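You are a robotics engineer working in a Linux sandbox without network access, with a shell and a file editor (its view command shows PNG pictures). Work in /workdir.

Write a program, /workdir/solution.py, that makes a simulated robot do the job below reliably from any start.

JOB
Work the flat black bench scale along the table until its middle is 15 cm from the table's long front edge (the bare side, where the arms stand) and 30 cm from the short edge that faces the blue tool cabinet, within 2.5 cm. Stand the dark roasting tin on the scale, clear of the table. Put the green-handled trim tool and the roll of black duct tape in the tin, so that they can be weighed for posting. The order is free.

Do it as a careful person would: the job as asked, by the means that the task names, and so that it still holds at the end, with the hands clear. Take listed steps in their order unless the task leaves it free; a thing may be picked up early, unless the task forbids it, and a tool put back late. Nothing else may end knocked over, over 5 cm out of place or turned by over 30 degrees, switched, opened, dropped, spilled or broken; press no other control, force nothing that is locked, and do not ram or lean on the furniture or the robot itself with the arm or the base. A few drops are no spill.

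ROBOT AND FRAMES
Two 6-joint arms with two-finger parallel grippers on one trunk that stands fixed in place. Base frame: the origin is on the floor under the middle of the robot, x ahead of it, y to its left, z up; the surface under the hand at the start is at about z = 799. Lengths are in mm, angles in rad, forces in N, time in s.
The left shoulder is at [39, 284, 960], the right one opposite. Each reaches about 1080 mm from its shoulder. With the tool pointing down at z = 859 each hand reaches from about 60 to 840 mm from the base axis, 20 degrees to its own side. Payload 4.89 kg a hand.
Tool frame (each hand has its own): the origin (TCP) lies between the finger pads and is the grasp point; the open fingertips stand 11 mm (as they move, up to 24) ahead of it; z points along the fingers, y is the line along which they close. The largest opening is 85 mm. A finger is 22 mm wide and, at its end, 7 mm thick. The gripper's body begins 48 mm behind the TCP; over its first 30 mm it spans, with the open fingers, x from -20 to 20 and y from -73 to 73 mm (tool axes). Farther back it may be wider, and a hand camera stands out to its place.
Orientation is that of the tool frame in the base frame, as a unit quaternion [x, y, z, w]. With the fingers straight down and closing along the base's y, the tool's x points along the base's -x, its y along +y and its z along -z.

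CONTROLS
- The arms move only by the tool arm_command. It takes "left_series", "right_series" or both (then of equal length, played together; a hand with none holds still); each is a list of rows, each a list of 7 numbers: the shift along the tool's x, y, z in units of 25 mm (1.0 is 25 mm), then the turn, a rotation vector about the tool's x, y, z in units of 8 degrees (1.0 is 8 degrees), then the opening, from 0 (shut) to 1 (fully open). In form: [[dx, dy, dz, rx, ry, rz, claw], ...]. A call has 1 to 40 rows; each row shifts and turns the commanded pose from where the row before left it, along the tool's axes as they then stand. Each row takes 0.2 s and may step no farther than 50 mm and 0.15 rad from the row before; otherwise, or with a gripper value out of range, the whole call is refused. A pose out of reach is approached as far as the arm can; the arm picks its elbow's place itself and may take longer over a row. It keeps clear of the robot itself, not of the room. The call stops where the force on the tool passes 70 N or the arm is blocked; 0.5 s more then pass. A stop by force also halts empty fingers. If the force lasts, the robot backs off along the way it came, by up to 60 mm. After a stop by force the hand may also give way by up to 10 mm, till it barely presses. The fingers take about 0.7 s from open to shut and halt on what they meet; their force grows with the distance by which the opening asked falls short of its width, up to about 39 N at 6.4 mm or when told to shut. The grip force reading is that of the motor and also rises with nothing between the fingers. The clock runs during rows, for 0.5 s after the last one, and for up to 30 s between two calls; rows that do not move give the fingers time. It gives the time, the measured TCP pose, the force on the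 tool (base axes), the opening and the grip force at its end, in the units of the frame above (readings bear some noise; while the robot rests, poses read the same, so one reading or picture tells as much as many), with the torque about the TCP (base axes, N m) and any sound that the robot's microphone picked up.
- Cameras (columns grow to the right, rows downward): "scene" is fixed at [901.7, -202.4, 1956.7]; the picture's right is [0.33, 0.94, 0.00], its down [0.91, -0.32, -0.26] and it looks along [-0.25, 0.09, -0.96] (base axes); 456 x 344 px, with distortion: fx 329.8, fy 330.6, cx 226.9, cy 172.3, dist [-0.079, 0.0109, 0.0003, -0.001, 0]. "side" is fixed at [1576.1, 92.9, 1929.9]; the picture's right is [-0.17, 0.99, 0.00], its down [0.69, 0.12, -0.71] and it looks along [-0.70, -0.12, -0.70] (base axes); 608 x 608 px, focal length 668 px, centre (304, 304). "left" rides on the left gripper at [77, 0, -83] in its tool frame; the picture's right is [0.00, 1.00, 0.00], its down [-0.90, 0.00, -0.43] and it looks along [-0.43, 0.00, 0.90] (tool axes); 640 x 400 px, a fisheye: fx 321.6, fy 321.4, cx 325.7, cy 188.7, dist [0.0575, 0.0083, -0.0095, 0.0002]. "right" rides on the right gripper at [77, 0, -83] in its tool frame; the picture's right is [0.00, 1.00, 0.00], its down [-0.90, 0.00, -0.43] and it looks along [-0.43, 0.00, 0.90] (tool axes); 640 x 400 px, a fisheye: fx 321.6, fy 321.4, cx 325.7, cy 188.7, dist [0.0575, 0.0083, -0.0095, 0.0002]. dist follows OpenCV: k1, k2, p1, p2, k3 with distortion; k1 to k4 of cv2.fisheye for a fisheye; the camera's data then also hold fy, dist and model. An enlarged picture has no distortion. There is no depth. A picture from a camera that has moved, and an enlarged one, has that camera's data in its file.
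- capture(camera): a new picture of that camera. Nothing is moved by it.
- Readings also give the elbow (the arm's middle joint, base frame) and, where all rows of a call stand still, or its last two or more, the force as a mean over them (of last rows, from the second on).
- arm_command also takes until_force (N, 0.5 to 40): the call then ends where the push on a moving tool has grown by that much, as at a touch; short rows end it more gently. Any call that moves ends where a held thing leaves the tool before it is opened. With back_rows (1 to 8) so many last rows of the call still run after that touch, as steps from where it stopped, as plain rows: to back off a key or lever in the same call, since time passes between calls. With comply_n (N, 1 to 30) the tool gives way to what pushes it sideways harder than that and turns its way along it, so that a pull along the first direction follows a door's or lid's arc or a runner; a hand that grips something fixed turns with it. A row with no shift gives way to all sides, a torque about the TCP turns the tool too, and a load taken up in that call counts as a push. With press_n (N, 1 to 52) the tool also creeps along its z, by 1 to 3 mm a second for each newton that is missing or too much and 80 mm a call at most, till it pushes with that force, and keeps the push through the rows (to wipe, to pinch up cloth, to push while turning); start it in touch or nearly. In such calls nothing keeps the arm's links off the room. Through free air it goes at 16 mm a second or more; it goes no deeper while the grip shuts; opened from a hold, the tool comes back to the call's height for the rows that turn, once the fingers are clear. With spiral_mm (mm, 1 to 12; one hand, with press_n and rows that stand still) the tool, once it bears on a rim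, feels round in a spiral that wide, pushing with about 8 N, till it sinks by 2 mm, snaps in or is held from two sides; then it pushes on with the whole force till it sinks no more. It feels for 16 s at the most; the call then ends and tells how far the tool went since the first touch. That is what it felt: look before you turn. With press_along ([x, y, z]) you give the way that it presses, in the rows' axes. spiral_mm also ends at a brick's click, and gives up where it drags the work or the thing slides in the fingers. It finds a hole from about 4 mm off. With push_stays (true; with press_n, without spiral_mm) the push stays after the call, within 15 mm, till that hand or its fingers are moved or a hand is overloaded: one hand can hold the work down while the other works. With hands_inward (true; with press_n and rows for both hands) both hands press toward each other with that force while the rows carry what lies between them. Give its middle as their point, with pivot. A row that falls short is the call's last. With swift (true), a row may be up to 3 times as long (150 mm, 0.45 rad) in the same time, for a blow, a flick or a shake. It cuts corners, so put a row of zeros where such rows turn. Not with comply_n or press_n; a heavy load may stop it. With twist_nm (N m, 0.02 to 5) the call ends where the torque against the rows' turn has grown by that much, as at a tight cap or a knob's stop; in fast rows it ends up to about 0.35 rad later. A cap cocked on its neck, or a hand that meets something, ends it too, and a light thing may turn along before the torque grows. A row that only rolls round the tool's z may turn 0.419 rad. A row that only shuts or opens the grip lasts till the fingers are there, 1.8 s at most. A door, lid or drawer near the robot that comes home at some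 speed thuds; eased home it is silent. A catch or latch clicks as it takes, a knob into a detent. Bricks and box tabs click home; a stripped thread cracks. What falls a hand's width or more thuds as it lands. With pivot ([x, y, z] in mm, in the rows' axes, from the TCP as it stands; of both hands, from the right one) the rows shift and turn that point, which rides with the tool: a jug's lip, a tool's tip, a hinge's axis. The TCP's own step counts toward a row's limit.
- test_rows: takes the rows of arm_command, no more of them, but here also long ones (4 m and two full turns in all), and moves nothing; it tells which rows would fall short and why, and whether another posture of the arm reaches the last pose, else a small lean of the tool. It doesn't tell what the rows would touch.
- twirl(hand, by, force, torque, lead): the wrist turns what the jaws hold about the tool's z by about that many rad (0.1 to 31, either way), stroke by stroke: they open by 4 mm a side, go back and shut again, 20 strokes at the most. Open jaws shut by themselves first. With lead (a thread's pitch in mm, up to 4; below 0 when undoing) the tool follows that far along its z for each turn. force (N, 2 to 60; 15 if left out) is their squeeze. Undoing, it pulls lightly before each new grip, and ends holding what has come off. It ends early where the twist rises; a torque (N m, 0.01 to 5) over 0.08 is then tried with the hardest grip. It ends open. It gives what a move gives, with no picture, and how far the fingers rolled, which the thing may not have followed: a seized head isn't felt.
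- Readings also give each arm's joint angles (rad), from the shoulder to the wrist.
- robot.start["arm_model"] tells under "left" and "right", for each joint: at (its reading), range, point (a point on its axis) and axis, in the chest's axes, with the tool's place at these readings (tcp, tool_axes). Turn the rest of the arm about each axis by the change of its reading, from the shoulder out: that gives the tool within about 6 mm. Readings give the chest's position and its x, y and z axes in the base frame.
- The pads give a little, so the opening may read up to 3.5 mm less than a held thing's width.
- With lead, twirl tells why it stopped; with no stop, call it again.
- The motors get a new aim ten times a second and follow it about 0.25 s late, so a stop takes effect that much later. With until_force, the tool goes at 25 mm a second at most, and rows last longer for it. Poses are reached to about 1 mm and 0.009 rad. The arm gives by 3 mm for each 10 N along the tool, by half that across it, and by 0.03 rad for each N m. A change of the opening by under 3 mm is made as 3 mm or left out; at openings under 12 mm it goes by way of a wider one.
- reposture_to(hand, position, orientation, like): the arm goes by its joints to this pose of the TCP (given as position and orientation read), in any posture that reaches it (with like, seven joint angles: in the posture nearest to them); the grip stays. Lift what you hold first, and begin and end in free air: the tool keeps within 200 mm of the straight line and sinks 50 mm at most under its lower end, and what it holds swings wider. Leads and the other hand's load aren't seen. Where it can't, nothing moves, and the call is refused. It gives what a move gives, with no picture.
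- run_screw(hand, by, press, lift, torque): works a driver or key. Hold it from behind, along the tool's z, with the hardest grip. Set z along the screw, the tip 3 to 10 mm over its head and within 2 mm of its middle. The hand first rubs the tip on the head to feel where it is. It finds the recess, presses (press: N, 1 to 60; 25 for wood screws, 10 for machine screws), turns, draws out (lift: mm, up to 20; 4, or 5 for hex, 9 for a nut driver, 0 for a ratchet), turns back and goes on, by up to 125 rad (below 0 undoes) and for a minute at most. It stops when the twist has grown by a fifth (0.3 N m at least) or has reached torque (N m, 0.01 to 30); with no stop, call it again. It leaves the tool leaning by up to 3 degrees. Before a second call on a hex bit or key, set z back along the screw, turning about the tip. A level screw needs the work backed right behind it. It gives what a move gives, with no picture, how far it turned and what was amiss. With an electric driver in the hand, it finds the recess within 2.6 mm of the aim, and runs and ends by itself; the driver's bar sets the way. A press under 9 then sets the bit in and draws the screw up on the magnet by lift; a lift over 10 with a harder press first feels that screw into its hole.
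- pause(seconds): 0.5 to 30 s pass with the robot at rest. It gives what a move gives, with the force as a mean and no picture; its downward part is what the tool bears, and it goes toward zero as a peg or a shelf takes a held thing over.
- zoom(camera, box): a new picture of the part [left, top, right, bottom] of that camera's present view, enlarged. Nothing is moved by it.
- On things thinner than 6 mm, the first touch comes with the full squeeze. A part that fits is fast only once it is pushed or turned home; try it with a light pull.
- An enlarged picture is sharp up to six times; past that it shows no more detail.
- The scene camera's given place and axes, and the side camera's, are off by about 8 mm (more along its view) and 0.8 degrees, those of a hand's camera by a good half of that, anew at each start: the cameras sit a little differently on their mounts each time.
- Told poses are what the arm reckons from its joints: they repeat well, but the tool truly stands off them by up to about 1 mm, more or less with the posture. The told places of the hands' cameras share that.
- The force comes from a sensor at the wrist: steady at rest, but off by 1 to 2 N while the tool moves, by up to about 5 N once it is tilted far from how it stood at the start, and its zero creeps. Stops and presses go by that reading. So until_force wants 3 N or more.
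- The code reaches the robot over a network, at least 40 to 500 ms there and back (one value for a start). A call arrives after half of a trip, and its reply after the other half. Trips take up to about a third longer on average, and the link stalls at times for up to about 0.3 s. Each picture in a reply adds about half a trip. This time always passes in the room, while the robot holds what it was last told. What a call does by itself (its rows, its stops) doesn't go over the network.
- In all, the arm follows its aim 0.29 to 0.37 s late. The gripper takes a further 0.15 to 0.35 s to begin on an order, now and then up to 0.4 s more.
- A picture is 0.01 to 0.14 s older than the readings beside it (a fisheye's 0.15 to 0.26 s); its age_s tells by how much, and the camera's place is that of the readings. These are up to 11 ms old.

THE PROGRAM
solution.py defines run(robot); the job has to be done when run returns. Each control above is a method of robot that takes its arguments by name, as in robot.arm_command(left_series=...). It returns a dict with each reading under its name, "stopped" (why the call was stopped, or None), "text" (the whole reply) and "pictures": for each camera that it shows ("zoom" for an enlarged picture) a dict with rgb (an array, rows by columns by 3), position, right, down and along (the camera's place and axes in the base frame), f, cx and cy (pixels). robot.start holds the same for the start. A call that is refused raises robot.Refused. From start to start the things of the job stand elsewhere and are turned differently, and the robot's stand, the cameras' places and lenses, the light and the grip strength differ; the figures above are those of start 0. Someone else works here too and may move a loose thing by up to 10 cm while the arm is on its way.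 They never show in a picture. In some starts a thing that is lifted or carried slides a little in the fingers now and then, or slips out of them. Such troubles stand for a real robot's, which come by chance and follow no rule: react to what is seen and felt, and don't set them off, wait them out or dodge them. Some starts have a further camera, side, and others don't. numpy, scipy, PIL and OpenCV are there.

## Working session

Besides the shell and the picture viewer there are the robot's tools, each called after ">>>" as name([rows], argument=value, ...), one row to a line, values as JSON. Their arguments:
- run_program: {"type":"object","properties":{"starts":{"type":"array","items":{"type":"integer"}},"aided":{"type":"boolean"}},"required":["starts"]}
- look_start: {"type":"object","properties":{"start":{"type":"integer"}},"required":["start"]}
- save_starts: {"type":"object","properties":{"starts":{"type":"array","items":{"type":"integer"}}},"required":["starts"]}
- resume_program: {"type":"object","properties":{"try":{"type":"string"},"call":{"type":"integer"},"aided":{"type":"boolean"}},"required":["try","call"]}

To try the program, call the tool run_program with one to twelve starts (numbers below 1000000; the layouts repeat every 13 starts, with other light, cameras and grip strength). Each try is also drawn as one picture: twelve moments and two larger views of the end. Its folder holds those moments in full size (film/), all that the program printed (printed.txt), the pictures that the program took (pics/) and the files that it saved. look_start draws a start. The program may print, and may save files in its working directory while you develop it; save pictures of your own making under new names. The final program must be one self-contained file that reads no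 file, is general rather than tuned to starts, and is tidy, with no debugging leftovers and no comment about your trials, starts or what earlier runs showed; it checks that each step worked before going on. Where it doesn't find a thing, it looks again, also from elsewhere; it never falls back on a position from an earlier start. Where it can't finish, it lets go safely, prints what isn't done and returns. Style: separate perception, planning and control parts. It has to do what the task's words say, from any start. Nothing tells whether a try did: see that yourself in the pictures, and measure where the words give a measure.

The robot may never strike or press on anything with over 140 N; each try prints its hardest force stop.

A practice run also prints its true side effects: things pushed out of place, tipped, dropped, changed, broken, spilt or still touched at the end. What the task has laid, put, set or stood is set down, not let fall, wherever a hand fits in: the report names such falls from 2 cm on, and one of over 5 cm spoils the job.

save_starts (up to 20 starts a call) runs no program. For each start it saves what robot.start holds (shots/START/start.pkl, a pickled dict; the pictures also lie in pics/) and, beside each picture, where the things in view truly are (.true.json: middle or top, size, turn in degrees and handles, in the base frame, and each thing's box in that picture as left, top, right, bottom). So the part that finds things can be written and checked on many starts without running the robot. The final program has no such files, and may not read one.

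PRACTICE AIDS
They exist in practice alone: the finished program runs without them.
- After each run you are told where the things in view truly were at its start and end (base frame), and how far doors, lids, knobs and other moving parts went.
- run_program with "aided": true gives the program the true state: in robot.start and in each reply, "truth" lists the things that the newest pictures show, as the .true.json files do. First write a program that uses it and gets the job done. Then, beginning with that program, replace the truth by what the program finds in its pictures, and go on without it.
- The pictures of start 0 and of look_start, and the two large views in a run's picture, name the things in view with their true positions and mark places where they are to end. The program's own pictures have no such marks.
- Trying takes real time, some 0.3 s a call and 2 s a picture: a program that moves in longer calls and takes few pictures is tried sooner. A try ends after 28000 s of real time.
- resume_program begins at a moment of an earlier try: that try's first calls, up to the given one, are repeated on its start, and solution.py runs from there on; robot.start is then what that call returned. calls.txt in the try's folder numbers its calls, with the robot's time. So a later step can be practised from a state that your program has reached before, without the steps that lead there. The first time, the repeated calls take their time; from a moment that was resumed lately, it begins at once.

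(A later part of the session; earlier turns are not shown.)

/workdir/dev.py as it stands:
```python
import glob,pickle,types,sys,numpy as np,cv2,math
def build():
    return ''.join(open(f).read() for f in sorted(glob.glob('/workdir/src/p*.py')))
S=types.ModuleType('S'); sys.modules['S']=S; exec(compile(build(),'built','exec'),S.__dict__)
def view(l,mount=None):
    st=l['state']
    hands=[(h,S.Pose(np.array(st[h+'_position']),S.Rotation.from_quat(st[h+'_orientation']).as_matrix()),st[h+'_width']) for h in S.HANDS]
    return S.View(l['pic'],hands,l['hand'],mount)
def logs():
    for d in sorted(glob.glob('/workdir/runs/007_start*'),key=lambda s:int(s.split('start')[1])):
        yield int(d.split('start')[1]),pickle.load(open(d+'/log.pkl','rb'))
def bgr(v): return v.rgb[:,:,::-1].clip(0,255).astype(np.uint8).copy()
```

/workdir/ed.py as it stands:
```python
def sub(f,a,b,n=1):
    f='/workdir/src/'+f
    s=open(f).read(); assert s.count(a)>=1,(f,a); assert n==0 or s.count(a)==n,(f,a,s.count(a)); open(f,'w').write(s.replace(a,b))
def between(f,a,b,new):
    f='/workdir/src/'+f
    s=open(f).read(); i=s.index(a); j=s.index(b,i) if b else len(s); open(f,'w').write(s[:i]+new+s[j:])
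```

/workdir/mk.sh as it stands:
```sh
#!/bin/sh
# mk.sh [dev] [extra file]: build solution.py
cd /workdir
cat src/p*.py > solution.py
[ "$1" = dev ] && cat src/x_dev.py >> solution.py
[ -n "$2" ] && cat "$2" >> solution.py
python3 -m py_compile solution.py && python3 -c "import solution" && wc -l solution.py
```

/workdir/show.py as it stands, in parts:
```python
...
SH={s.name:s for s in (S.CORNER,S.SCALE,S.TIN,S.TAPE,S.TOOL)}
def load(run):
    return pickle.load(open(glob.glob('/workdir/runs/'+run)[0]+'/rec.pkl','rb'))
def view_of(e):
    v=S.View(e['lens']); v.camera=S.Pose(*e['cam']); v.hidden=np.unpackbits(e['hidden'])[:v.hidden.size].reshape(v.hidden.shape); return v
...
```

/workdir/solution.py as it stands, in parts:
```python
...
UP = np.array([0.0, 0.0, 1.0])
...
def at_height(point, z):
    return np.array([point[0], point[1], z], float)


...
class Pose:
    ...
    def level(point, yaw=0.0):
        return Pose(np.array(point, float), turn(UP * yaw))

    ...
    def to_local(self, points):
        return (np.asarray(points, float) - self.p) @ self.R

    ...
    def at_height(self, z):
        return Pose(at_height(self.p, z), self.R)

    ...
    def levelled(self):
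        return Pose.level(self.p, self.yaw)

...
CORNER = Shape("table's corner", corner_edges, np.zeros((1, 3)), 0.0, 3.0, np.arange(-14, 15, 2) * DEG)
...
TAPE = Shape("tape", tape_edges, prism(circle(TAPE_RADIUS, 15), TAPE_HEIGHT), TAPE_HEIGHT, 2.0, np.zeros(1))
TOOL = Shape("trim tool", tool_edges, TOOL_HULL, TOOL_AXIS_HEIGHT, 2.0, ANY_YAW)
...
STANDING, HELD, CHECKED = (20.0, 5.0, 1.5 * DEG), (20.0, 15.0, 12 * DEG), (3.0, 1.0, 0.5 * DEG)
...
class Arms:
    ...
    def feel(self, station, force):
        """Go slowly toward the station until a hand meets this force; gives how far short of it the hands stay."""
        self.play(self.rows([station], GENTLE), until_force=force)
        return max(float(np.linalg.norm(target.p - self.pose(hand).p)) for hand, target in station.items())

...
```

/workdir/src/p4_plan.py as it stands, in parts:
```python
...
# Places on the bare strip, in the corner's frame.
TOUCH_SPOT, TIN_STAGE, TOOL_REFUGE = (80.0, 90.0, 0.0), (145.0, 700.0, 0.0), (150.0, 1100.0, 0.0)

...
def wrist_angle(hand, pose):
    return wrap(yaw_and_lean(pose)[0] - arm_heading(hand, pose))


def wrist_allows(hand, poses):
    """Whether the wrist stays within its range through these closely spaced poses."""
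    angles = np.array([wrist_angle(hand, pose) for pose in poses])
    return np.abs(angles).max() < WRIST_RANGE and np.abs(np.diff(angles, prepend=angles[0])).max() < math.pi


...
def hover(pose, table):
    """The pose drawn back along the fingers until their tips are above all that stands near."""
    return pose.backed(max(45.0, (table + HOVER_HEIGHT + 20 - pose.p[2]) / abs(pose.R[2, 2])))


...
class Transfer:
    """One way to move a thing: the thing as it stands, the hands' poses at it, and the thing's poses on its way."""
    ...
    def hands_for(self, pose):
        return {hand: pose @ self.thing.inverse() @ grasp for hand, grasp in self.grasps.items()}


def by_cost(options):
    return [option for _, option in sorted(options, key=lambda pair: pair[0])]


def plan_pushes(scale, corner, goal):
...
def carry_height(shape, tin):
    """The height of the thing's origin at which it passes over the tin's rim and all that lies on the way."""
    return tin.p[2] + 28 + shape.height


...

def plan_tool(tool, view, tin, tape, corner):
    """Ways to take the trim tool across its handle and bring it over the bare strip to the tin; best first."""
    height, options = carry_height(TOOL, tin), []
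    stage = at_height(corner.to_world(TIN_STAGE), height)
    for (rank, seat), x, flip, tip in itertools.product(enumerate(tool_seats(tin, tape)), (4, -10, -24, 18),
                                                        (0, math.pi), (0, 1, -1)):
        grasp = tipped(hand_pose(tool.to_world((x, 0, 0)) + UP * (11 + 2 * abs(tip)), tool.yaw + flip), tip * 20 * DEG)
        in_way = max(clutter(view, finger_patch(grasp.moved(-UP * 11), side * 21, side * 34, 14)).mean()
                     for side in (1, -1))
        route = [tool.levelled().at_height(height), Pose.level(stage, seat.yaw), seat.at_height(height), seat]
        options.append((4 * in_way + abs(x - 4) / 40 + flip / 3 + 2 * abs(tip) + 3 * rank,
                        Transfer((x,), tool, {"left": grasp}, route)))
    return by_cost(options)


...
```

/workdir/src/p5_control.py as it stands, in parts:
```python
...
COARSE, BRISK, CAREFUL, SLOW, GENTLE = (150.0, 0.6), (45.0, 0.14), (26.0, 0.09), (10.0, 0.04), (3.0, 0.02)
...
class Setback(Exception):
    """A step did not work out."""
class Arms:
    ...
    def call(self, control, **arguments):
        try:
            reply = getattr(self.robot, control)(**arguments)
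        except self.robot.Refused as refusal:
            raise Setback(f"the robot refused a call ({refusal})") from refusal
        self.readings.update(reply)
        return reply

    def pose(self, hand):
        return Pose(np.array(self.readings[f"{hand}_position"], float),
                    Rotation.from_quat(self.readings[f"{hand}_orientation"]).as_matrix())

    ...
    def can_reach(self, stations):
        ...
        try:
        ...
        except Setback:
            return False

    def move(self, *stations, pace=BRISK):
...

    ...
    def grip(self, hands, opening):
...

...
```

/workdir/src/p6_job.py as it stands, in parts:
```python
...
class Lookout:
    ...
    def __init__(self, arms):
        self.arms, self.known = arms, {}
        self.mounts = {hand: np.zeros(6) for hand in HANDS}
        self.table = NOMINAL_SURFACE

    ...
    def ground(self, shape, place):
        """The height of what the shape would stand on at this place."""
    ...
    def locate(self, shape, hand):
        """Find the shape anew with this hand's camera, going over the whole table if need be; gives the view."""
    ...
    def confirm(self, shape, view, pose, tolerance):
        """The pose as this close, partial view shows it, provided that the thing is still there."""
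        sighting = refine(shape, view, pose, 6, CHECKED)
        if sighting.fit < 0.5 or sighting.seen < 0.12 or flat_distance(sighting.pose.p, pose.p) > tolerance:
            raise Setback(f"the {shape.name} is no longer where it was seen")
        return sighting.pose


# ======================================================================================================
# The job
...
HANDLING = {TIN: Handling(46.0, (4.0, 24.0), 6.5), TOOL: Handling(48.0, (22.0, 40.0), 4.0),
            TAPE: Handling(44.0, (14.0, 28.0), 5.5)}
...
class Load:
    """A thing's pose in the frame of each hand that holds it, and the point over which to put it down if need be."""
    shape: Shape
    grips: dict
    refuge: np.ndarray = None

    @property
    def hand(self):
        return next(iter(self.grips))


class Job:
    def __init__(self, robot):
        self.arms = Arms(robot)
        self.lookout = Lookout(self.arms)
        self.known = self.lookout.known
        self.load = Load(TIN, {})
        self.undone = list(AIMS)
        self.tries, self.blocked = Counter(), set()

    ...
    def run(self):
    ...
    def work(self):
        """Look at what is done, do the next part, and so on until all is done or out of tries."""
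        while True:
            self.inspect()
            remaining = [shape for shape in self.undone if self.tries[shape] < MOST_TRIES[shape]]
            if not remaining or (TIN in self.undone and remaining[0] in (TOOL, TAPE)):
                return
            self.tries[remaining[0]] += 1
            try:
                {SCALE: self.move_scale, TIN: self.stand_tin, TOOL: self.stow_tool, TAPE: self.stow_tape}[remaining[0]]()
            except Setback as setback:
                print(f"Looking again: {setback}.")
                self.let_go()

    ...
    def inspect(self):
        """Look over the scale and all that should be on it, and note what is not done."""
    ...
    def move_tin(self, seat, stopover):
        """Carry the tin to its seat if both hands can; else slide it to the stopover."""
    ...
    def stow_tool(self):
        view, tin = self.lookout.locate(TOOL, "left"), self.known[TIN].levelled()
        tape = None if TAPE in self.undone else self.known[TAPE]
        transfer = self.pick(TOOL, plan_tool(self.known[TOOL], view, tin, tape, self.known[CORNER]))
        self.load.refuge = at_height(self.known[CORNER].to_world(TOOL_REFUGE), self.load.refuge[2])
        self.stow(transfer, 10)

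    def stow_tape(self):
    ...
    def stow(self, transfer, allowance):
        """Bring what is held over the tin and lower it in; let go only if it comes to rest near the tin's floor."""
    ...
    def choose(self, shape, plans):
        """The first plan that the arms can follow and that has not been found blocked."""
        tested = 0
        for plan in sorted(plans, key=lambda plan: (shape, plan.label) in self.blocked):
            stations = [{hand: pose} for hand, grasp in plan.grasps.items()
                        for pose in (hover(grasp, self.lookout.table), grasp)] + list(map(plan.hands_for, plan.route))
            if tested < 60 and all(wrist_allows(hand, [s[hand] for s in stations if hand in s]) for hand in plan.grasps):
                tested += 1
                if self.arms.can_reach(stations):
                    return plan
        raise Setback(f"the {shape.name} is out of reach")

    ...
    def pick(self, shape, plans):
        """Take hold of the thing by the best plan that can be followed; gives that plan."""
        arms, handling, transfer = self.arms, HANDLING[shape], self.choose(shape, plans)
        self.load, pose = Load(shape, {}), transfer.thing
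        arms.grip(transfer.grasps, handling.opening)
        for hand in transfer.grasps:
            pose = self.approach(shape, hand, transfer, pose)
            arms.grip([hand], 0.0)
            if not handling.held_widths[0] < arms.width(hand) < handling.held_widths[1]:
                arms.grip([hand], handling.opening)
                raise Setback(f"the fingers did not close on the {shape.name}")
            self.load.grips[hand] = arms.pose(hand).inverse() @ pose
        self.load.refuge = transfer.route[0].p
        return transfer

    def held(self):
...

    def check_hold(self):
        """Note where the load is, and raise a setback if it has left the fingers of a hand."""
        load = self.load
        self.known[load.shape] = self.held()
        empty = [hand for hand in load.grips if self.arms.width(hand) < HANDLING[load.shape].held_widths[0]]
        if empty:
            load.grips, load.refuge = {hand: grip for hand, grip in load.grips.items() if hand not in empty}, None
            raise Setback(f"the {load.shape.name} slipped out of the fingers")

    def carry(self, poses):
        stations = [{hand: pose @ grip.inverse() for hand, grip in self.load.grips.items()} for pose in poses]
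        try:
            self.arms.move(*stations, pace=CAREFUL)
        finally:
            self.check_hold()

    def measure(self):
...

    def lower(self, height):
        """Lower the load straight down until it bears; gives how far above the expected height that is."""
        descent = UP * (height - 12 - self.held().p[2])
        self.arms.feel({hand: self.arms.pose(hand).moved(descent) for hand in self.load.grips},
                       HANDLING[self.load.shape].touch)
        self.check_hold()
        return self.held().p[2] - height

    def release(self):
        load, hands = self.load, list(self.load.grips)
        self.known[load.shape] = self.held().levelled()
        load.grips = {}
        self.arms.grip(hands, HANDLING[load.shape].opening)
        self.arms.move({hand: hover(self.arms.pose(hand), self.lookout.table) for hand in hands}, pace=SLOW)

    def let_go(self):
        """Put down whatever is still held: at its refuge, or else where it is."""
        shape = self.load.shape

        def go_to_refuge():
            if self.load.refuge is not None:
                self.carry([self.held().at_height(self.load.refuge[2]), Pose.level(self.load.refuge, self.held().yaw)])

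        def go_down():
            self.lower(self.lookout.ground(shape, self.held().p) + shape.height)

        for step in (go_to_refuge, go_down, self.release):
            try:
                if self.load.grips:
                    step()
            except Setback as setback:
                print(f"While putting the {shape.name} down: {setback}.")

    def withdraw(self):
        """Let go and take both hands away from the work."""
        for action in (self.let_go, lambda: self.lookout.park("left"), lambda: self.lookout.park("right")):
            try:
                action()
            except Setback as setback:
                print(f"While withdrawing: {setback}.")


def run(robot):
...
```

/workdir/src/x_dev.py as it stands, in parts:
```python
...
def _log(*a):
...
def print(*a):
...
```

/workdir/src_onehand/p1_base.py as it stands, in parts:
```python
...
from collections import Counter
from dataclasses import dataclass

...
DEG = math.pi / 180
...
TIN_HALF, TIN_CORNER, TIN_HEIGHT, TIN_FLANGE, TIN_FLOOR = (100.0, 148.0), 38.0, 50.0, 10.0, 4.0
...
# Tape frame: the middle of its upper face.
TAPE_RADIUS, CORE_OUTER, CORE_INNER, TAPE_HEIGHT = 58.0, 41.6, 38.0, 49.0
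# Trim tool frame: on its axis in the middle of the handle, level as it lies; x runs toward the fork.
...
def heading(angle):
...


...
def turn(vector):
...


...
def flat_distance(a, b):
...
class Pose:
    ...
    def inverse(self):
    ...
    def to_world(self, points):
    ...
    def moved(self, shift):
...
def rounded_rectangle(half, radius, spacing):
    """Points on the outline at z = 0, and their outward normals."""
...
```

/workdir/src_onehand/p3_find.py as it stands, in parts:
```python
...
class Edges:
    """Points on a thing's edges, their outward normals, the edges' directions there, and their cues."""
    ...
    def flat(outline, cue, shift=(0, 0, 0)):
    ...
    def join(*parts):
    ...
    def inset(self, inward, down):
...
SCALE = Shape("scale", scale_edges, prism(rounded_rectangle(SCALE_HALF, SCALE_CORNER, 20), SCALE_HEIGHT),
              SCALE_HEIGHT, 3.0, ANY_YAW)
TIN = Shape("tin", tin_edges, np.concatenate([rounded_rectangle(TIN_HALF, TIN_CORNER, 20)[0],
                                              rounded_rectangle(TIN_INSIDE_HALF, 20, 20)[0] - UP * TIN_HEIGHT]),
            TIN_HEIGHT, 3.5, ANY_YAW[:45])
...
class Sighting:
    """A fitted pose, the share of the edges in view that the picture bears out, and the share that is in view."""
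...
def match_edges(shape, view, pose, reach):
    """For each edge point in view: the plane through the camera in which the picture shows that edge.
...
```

```bash
cd /workdir && cat show.py; grep -B1 "confirm.* tin.*fit 0.5" runs/012_start4/trace.txt runs/012_start6/trace.txt | cut -c1-160;  grep -B1 "confirm.* tape.*fit 0.5" runs/012_start4/trace.txt | cut -c1-160
```

```text
# show.py RUN call[:shape] ... : draw logged sightings
from dev import *
SH={s.name:s for s in (S.CORNER,S.SCALE,S.TIN,S.TAPE,S.TOOL)}
def load(run):
    return pickle.load(open(glob.glob('/workdir/runs/'+run)[0]+'/rec.pkl','rb'))
def view_of(e):
    v=S.View(e['lens']); v.camera=S.Pose(*e['cam']); v.hidden=np.unpackbits(e['hidden'])[:v.hidden.size].reshape(v.hidden.shape); return v
def overlay(v,shape,pose,im=None,gamma=0.75):
    if im is None:
        im=(255*(bgr(v)/255)**gamma).astype(np.uint8); c,_=cv2.findContours(v.hidden,cv2.RETR_LIST,1); cv2.drawContours(im,c,-1,(255,120,0),1)
    pts,pl,st,_=S.match_edges(shape,v,pose,0.1)
    if len(pts):
        gap=np.abs(((pose.to_world(pts)-v.camera.p)*pl).sum(1)); px,_=v.project(pose.to_world(pts)); tol=np.maximum(1.8,np.linalg.norm(pl,axis=1))
        for p,g,s,t in zip(px,gap,st,tol): cv2.circle(im,tuple(np.round(p*16).astype(int)),20,(0,255,0) if g<t and s>0.3 else (0,0,255),-1,cv2.LINE_AA,4)
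    return im
def sheet(ims,cols=3,out='v/a.png'):
    while len(ims)%cols: ims.append(ims[-1]*0)
    cv2.imwrite(out,np.vstack([np.hstack(ims[i:i+cols]) for i in range(0,len(ims),cols)]))
if __name__=='__main__':
    rec,seen=load(sys.argv[1]); ims=[]
    for a in sys.argv[2:]:
        if '_' in a: rec,seen=load(a); continue
        es=[e for e in seen if e['call']==int(a)]; im=None
        for e in {e['shape']:e for e in es}.values(): im=overlay(view_of(e),SH[e['shape']],S.Pose(*e['pose']),im)
        if im is None: im=list(rec[int(a)][2]['pictures'].values())[0]['rgb'][:,:,::-1].copy()
        cv2.putText(im,a,(5,15),0,0.5,(0,255,255)); ims.append(im)
    sheet(ims)
runs/012_start4/trace.txt- 169.6 #83 capture left
runs/012_start4/trace.txt: 169.6     confirm d0.3 tin (503.4 404.7 845.8 y-6.0 t0.7) fit 0.51 seen 0.42 TRUE [502.0, 404.0, 822.0] y84.0 t0 z[797.0, 847.0]
--
runs/012_start6/trace.txt- 159.9 #80 capture left
runs/012_start6/trace.txt: 159.9     confirm d0.3 tin (473.5 522.2 848.4 y161.0 t0.2) fit 0.54 seen 0.48 TRUE [474.0, 522.0, 822.0] y-109.0 t0 z[797.0, 847.0]
 299.0 #145 capture right
 299.0     confirm d0.1 tape (893.0 -395.5 851.2 y45.0 t0.2) fit 0.57 seen 0.65 TRUE [893.0, -399.0, 824.0] y-90.0 t0 z[800.0, 849.0]
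```

```bash
cd /workdir && python3 show.py 012_start4 83 145 012_start6 80 012_start0 81
```

```text
Traceback (most recent call last):
  File "/workdir/show.py", line 25, in <module>
    if im is None: im=list(rec[int(a)][2]['pictures'].values())[0]['rgb'][:,:,::-1].copy()
                      ~~~~~~~~~~~~~~~~~~~~~~~~~~~~~~~~~~~~~~~~~^^^
IndexError: list index out of range
```

View /workdir/v/a.png

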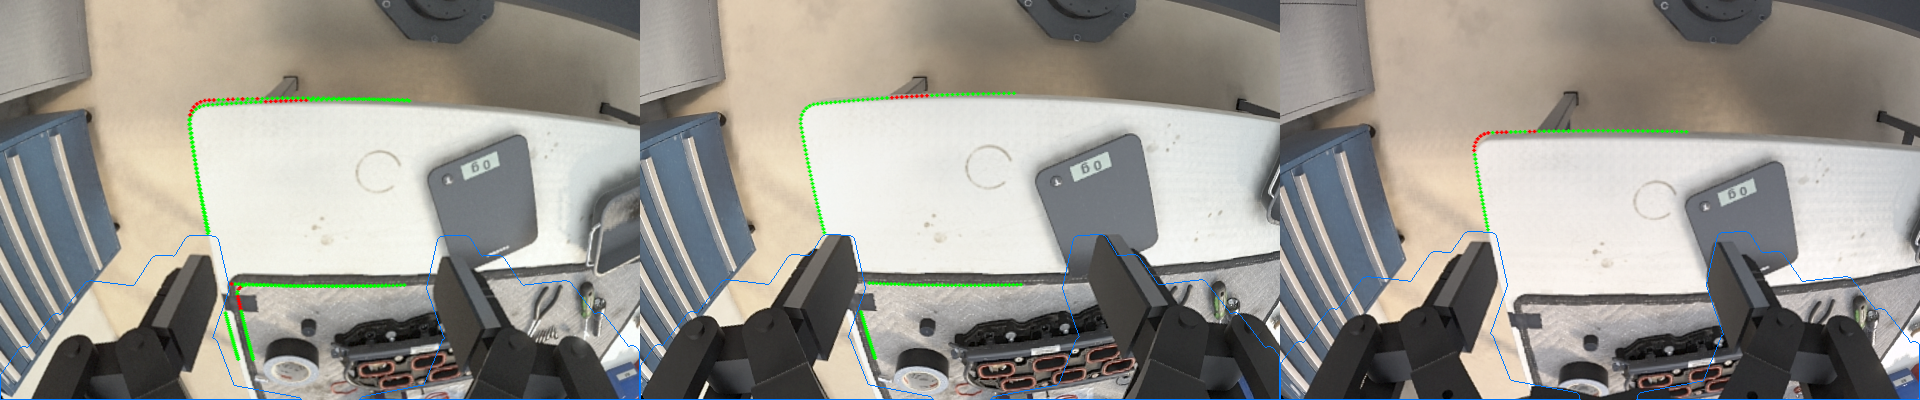

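```bash
cd /workdir && python3 show.py 012_start4 83 145 012_start6 80 && echo ok
```

```text
ok
```

View /workdir/v/a.png

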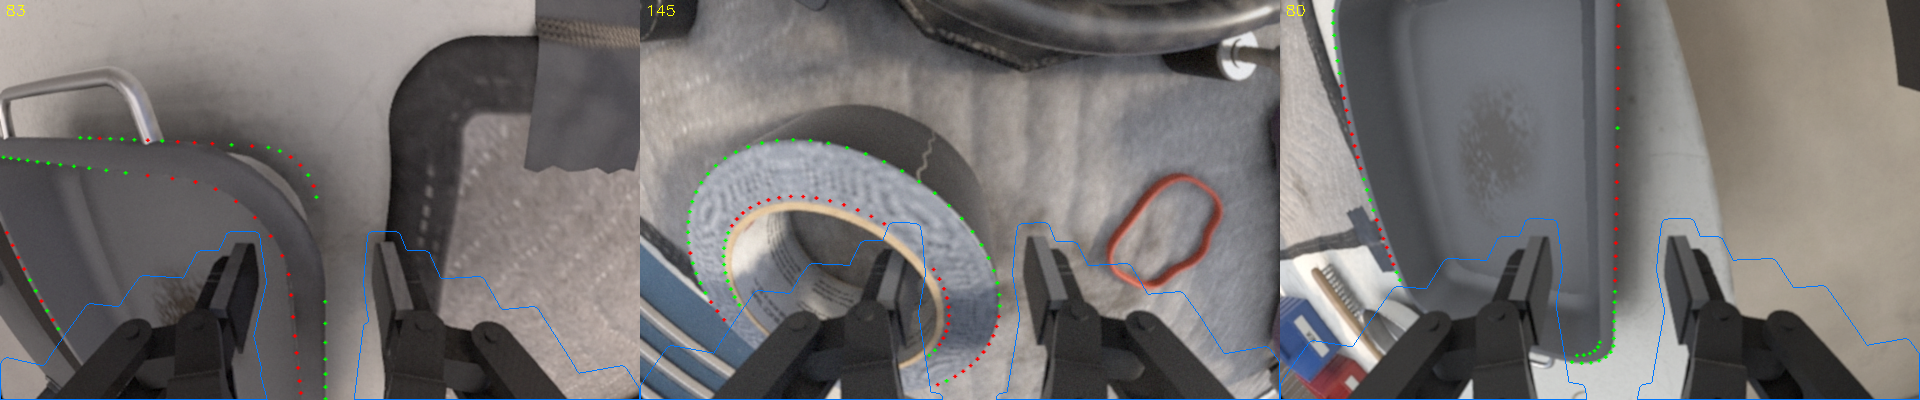

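```bash
cd /workdir && cat > tc.py <<'E'
from show import *
import glob,collections,multiprocessing as mp
def refine(shape, view, start, reach, freedom, slack):
    sideways, lift, tilt = freedom
    spread = np.array([sideways, sideways, lift, tilt, tilt, sideways / 100 if len(shape.yaws) > 1 else 1e-4])
    posed=lambda x: S.Pose(start.p + x[:3], S.turn(x[3:]) @ start.R)
    gaps=lambda x: ((posed(x).to_world(points) - view.camera.p) * planes).sum(axis=1)
    x, nudges = np.zeros(6), np.diag([0.1, 0.1, 0.1, 1e-3, 1e-3, 1e-3])
    for share in (1, 1, 0.6, 0.35, 0.2, 0.1, 0.1):
        points, planes, strength, seen = S.match_edges(shape, view, posed(x), max(slack if slack>1 else 0,reach * share))
        if len(points) < 12: return S.Sighting(start, 0.0, 0.0)
        for _ in range(4):
            gap = gaps(x)
            slope = np.stack([(gaps(x + nudge) - gap) / nudge.sum() for nudge in nudges], axis=1)
            softness = max(1.0, 1.5 * np.median(np.abs(gap)))
            weight = 0.3 * strength ** 2 / (softness ** 2 + gap ** 2)
            x -= np.linalg.solve(slope.T * weight @ slope + np.diag(spread ** -2.0), slope.T * weight @ gap + x / spread ** 2)
    near = np.abs(gaps(x)) < np.maximum(1.8, slack*np.linalg.norm(planes, axis=1))
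    return S.Sighting(posed(x), float(np.mean(near * np.clip(strength / 0.5, 0, 1))), seen)
old=S.TIN.edges
def tin2(eye):
    rim = S.Edges.flat(S.rounded_rectangle(S.TIN_HALF, S.TIN_CORNER, 9), S.DARK)
    slant, depth = rim.slant(eye), S.TIN_HEIGHT - 2
    close=eye[2]<120
    side_shows = slant > (0.8 if close else S.TIN_FOOT_INSET / depth)
    flange_shows = (slant > -1.5) & (slant < (0.7 if close else 0.1))
    return S.Edges.join(rim.pick(~side_shows), rim.inset(S.TIN_FOOT_INSET, depth).pick(side_shows), rim.inset(S.TIN_FLANGE, 0).pick(flange_shows))
def job(d):
    cv2.setNumThreads(1)
    rec,seen=load(d.split('/')[-1]); out=[]; rng=np.random.default_rng(1)
    for e in seen:
        if not e['kind'].startswith('confirm') or e['fit']<0.4: continue
        v=view_of(e); sh=SH[e['shape']]; p=S.Pose(*e['pose'])
        wrong=[p.moved(S.heading(rng.uniform(0,6.28))*rng.uniform(30,90)) for _ in range(3)]
        for name,slack,ed in (('s1',1,old),('s2',2,old),('s2t',2,tin2),('s3t',3,tin2)):
            if sh is not S.TIN and name=='s2t': continue
            S.TIN.edges=ed
            g=refine(sh,v,p,6,S.CHECKED,slack)
            bad=[refine(sh,v,w,6,S.CHECKED,slack) for w in wrong]
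            out.append((sh.name,name,g.fit,[b.fit if b.seen>0.12 and S.flat_distance(b.pose.p,w.p)<8 else 0 for b,w in zip(bad,wrong)],S.flat_distance(g.pose.p,p.p)))
    return out
if __name__=='__main__':
    R=collections.defaultdict(list)
    for o in mp.Pool(4).map(job,glob.glob('runs/012_*')):
        for s,n,g,b,d in o: R[s,n].append((g,b,d))
    for k,v in sorted(R.items()):
        g=np.sort([a[0] for a in v]); b=np.sort([x for a in v for x in a[1]])
        print(k,len(v),'good',g[:5].round(2),'bad',np.percentile(b,[50,90,95,98,100]).round(2),'d',np.round(max(a[2] for a in v),1))
E
nproc; time python3 tc.py
```

```text
2
('scale', 's1') 78 good [0.73 0.73 0.74 0.74 0.74] bad [0.22 0.43 0.49 0.58 0.62] d 2.3
('scale', 's2') 78 good [0.77 0.77 0.78 0.78 0.79] bad [0.31 0.51 0.57 0.62 0.71] d 2.3
('scale', 's3t') 78 good [0.78 0.8  0.82 0.83 0.83] bad [0.37 0.57 0.64 0.68 0.78] d 2.3
('tape', 's1') 22 good [0.69 0.72 0.72 0.72 0.72] bad [0.14 0.2  0.23 0.23 0.23] d 0.4
('tape', 's2') 22 good [0.83 0.84 0.85 0.92 0.93] bad [0.23 0.3  0.32 0.33 0.36] d 0.5
('tape', 's3t') 22 good [0.92 0.94 0.94 0.94 0.95] bad [0.29 0.36 0.38 0.4  0.42] d 0.5
('tin', 's1') 76 good [0.54 0.6  0.6  0.63 0.64] bad [0.22 0.41 0.48 0.59 0.7 ] d 1.0
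('tin', 's2') 76 good [0.6  0.65 0.66 0.68 0.68] bad [0.29 0.49 0.53 0.64 0.73] d 1.0
('tin', 's2t') 76 good [0.6  0.65 0.68 0.69 0.69] bad [0.29 0.5  0.53 0.63 0.73] d 1.0
('tin', 's3t') 76 good [0.63 0.71 0.73 0.73 0.74] bad [0.36 0.55 0.6  0.67 0.79] d 1.2
('trim tool', 's1') 22 good [0.86 0.86 0.86 0.87 0.87] bad [0.15 0.36 0.37 0.38 0.42] d 0.2
('trim tool', 's2') 22 good [0.93 0.95 0.95 0.95 0.96] bad [0.2  0.46 0.51 0.53 0.57] d 0.2
('trim tool', 's3t') 22 good [0.96 0.96 0.96 0.96 0.96] bad [0.23 0.55 0.61 0.64 0.65] d 0.2
real	0m33.811s
user	1m0.491s
sys	0m0.544s
```

```bash
cd /workdir && cp -r src src_v012 && cat ed.py && python3 - <<'E'
from ed import *
# lowering: a stop counts only near the expected height, or when it repeats
between('p6_job.py','    def lower(self, height):','    def release(self):','''    def lower(self, height):
        """Lower the load straight down until it bears; gives how far above the expected height that is.

        A stop well above that height counts only if a further try ends at the same place.
        """
        stops = [math.inf]
        while len(stops) < 7:
            descent = UP * (height - 12 - self.held().p[2])
            self.arms.feel({hand: self.arms.pose(hand).moved(descent) for hand in self.load.grips},
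                           HANDLING[self.load.shape].touch)
            self.check_hold()
            stops.append(self.held().p[2] - height)
            if stops[-1] < 6 or stops[-2] - stops[-1] < 2:
                break
        return stops[-1]

''')
sub('p6_job.py','''        self.arms, self.known = arms, {}
''','''        self.arms, self.known, self.alarms = arms, {}, Counter()
''')
sub('p6_job.py','''        """The pose as this close, partial view shows it, provided that the thing is still there."""
        sighting = refine(shape, view, pose, 6, CHECKED)
        if sighting.fit < 0.5 or sighting.seen < 0.12 or flat_distance(sighting.pose.p, pose.p) > tolerance:
''','''        """The pose as this close, partial view shows it, provided that the thing is still there.

        Poor light can spoil a close view every time, so each alarm makes the next check more lenient.
        """
        sighting, least_fit = refine(shape, view, pose, 6, CHECKED), max(0.3, 0.5 - 0.07 * self.alarms[shape])
        if sighting.fit < least_fit or sighting.seen < 0.12 or flat_distance(sighting.pose.p, pose.p) > tolerance:
            self.alarms[shape] += 1
''')
sub('p4_plan.py','def plan_tool(tool, view, tin, tape, corner):','def plan_tool(hand, tool, view, tin, tape, corner):')
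sub('p4_plan.py','''    """Ways to take the trim tool across its handle and bring it over the bare strip to the tin; best first."""
    height, options = carry_height(TOOL, tin), []
    stage = at_height(corner.to_world(TIN_STAGE), height)
''','''    """Ways to take the trim tool across its handle, turn it over the bare strip and bring it to the tin; best first."""
    height, options = carry_height(TOOL, tin), []
    lifted = tool.levelled().at_height(height)
    depth, along, _ = corner.to_local(tool.p)
    stage = at_height(corner.to_world((STAGE[0], min(along, STAGE[1]), 0)), height)
''')
sub('p4_plan.py','''        route = [tool.levelled().at_height(height), Pose.level(stage, seat.yaw), seat.at_height(height), seat]
''','''        route = [lifted, Pose(stage, lifted.R), Pose.level(stage, seat.yaw), seat.at_height(height), seat]
''')
sub('p4_plan.py','Transfer((x,), tool, {"left": grasp}, route)','Transfer((x,), tool, {hand: grasp}, route)')
sub('p4_plan.py','    depth, along, _ = corner.to_local(tool.p)\n    stage = at_height(corner.to_world((STAGE[0], min(along, STAGE[1]), 0)), height)','    stage = at_height(corner.to_world((STAGE[0], min(corner.to_local(tool.p)[1], STAGE[1]), 0)), height)')
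sub('p6_job.py','''        view, tin = self.lookout.locate(TOOL, "left"), self.known[TIN].levelled()
        tape = None if TAPE in self.undone else self.known[TAPE]
        transfer = self.pick(TOOL, plan_tool(self.known[TOOL], view, tin, tape, self.known[CORNER]))
        self.load.refuge = at_height(self.known[CORNER].to_world(TOOL_REFUGE), self.load.refuge[2])
        self.stow(transfer, 10)
''','''        tin, corner = self.known[TIN].levelled(), self.known[CORNER]
        hand = "right" if TOOL in self.known and self.known[TOOL].p[1] < tin.p[1] else "left"
        view, tape = self.lookout.locate(TOOL, hand), None if TAPE in self.undone else self.known[TAPE]
        transfer = self.pick(TOOL, plan_tool(hand, self.known[TOOL], view, tin, tape, corner))
        self.load.refuge = at_height(corner.to_world(STAGE), self.load.refuge[2])
        self.stow(transfer, 10)
''')
sub('p4_plan.py','TOUCH_SPOT, TIN_STAGE, TOOL_REFUGE = (80.0, 90.0, 0.0), (145.0, 700.0, 0.0), (150.0, 1100.0, 0.0)','TOUCH_SPOT, STAGE = (80.0, 90.0, 0.0), (145.0, 700.0, 0.0)')
E
sed -i 's/TIN_STAGE/STAGE/g' src/p*.py; ./mk.sh; cat > lint.py <<'E'
import ast,re,sys
s=open('/workdir/solution.py').read(); t=ast.parse(s)
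names=set()
for n in ast.walk(t):
    if isinstance(n,(ast.FunctionDef,ast.ClassDef)): names.add(n.name)
    elif isinstance(n,ast.Name) and isinstance(n.ctx,ast.Store): names.add(n.id)
    elif isinstance(n,ast.Attribute) and isinstance(n.ctx,ast.Store): names.add(n.attr)
    elif isinstance(n,ast.alias): names.add(n.asname or n.name)
    elif isinstance(n,ast.arg): names.add(n.arg)
for n in sorted(names):
    if len(re.findall(r'\b'+re.escape(n)+r'\b',s))<2: print('unused',n)
for i,l in enumerate(s.split('\n'),1):
    if len(l)>120: print('long',i,len(l))
E
python3 lint.py
```

```text
def sub(f,a,b,n=1):
    f='/workdir/src/'+f
    s=open(f).read(); assert s.count(a)>=1,(f,a); assert n==0 or s.count(a)==n,(f,a,s.count(a)); open(f,'w').write(s.replace(a,b))
def between(f,a,b,new):
    f='/workdir/src/'+f
    s=open(f).read(); i=s.index(a); j=s.index(b,i) if b else len(s); open(f,'w').write(s[:i]+new+s[j:])
1412 solution.py
unused CORE_INNER
unused __matmul__
long 1190 121
long 1295 121
```

```bash
cd /workdir && python3 - <<'E'
from ed import *
sub('p6_job.py','''    """A thing's pose in the frame of each hand that holds it, and the point over which to put it down if need be."""
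    shape: Shape
    grips: dict
    refuge: np.ndarray = None
''','''    """A thing's pose in the frame of each hand that holds it, and the poses through which it has been carried."""
    shape: Shape
    grips: dict = field(default_factory=dict)
    trail: list = field(default_factory=list)
''')
sub('p1_base.py','from dataclasses import dataclass','from dataclasses import dataclass, field')
sub('p6_job.py','Load(TIN, {})','Load(TIN)')
sub('p6_job.py','Load(shape, {})','Load(shape)')
sub('p6_job.py','''        transfer = self.pick(TOOL, plan_tool(hand, self.known[TOOL], view, tin, tape, corner))
        self.load.refuge = at_height(corner.to_world(STAGE), self.load.refuge[2])
        self.stow(transfer, 10)
''','''        self.stow(self.pick(TOOL, plan_tool(hand, self.known[TOOL], view, tin, tape, corner)), 10)
''')
sub('p6_job.py','''        self.load.refuge = transfer.route[0].p
''','')
sub('p6_job.py','''            load.grips, load.refuge = {hand: grip for hand, grip in load.grips.items() if hand not in empty}, None
''','''            load.grips, load.trail = {hand: grip for hand, grip in load.grips.items() if hand not in empty}, []
''')
sub('p6_job.py','''            self.arms.move(*stations, pace=CAREFUL)
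        finally:
''','''            self.arms.move(*stations, pace=CAREFUL)
            self.load.trail += poses
        finally:
''')
between('p6_job.py','    def let_go(self):','    def withdraw(self):','''    def let_go(self):
        """Put down whatever is still held, if possible back where it came from."""
        load = self.load

        def go_back():
            if load.trail:
                self.carry([self.held().at_height(load.trail[-1].p[2]), *reversed(load.trail)])

        def go_down():
            self.lower(self.lookout.ground(load.shape, self.held().p) + load.shape.height)

        for step in (go_back, go_down, self.release):
            try:
                if load.grips:
                    step()
            except Setback as setback:
                print(f"While putting the {load.shape.name} down: {setback}.")

''')
sub('p1_base.py','TAPE_RADIUS, CORE_OUTER, CORE_INNER, TAPE_HEIGHT = 58.0, 41.6, 38.0, 49.0','TAPE_RADIUS, CORE_RADIUS, TAPE_HEIGHT = 58.0, 41.6, 49.0')
sub('p3_find.py','CORE_OUTER','CORE_RADIUS')
sub('p6_job.py','''        while True:
            self.inspect()
''','''        steps = {SCALE: self.move_scale, TIN: self.stand_tin, TOOL: self.stow_tool, TAPE: self.stow_tape}
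        while True:
            self.inspect()
''')
sub('p6_job.py','''                {SCALE: self.move_scale, TIN: self.stand_tin, TOOL: self.stow_tool, TAPE: self.stow_tape}[remaining[0]]()
''','''                steps[remaining[0]]()
''')
between('p6_job.py','        tested = 0\n','        raise Setback(f"the {shape.name} is out of reach")','''        tested = 0
        for plan in sorted(plans, key=lambda plan: (shape, plan.label) in self.blocked):
            stations = plan.stations(self.lookout.table)
            if tested < 60 and all(wrist_allows(hand, stations) for hand in plan.grasps):
                tested += 1
                if self.arms.can_reach(stations):
                    return plan
''')
sub('p4_plan.py','''        return {hand: pose @ self.thing.inverse() @ grasp for hand, grasp in self.grasps.items()}
''','''        return {hand: pose @ self.thing.inverse() @ grasp for hand, grasp in self.grasps.items()}

    def stations(self, table):
        """The hands' poses from over the thing to the end of its way."""
        way_in = [{hand: pose} for hand, grasp in self.grasps.items() for pose in (hover(grasp, table), grasp)]
        return way_in + [self.hands_for(pose) for pose in self.route]
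''')
sub('p4_plan.py','''def wrist_allows(hand, poses):
    """Whether the wrist stays within its range through these closely spaced poses."""
    angles = np.array([wrist_angle(hand, pose) for pose in poses])
''','''def wrist_allows(hand, stations):
    """Whether the hand's wrist stays within its range from station to station."""
    angles = np.array([wrist_angle(hand, station[hand]) for station in stations if hand in station])
''')
E
./mk.sh && python3 lint.py
```

```text
1415 solution.py
unused __matmul__
```

```bash
cd /workdir && python3 - <<'E'
import pickle
for s in range(13,20):
    print(s,pickle.load(open(f'shots/{s}/start.pkl','rb'))['left_position'])
E
cat > scen.py <<'E'

_KEYS = {}
_run1 = _run
def _run(robot):
    key = _KEYS.get(round(robot.start['left_position'][0]), '')
    _log('SCENARIO', key)
    job = Job(robot); once = [True]
    def first():
        r = once[0]; once[0] = False; return r
    carry = job.carry
    def drop(hands):
        job.arms.grip(hands, 46.0 if job.load.shape is not TOOL else 60.0)
        job.arms.call('pause', seconds=1)
        job.arms.grip(hands, 46.0)
        job.known[job.load.shape] = job.held()
        for h in hands: job.load.grips.pop(h)
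        job.load.trail = []
        raise Setback('dropped on purpose')
    if key == 'half':
        st = job.move_tin
        def mt(seat, stop):
            st(seat @ Pose.level((20, 115, 0)) if first() else seat, stop)
        job.move_tin = mt
    if key == 'crowd':
        w = job.work
        def work():
            job.lookout.locate(SCALE, 'right')
            s = job.known[SCALE]
            seat = Pose.level((s.p[0] - 20, s.p[1] + 300, job.lookout.table + TIN_HEIGHT), 10 * DEG)
            job.move_tin(seat, seat); w()
        job.work = work
    if key == 'onehand':
        def c(poses):
            if len(job.load.grips) == 2 and first():
                end = poses[-1]
                carry([poses[0], end.moved((-10, 200, 0))]); drop(['right'])
            carry(poses)
        job.carry = c
    if key == 'toolrim':
        def c(poses):
            if job.load.shape is TOOL and len(poses) > 1 and first():
                carry(poses[:-1] + [poses[-1].moved((-10, 90, 0))]); drop(['left'])
            carry(poses)
        job.carry = c
    if key == 'taperim':
        def c(poses):
            if job.load.shape is TAPE and job.load.trail and first():
                carry([poses[-1].moved((35, 10, 0))]); drop(['right'])
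            carry(poses)
        job.carry = c
    if key == 'tapemid':
        def c(poses):
            if job.load.shape is TAPE and job.load.trail and first():
                carry([poses[-1].moved((job.held().p - poses[-1].p) * 0.6)]); drop(['right'])
            carry(poses)
        job.carry = c
    job.run()
E
```

```text
13 [614.1, 218.9, 1063.8]
14 [541.7, 144.1, 1162.5]
15 [531.7, 177.5, 1093.3]
16 [463.7, 101.0, 1162.4]
17 [645.5, 254.0, 1084.8]
18 [636.8, 277.2, 1077.7]
19 [520.4, 299.9, 1091.2]
```

```bash
cd /workdir && sed -i "s/^_KEYS = .*/_KEYS = {614:'half', 542:'crowd', 532:'onehand', 464:'toolrim', 646:'taperim', 637:'tapemid'}/" scen.py && ./mk.sh dev scen.py
```

```text
1541 solution.py
```

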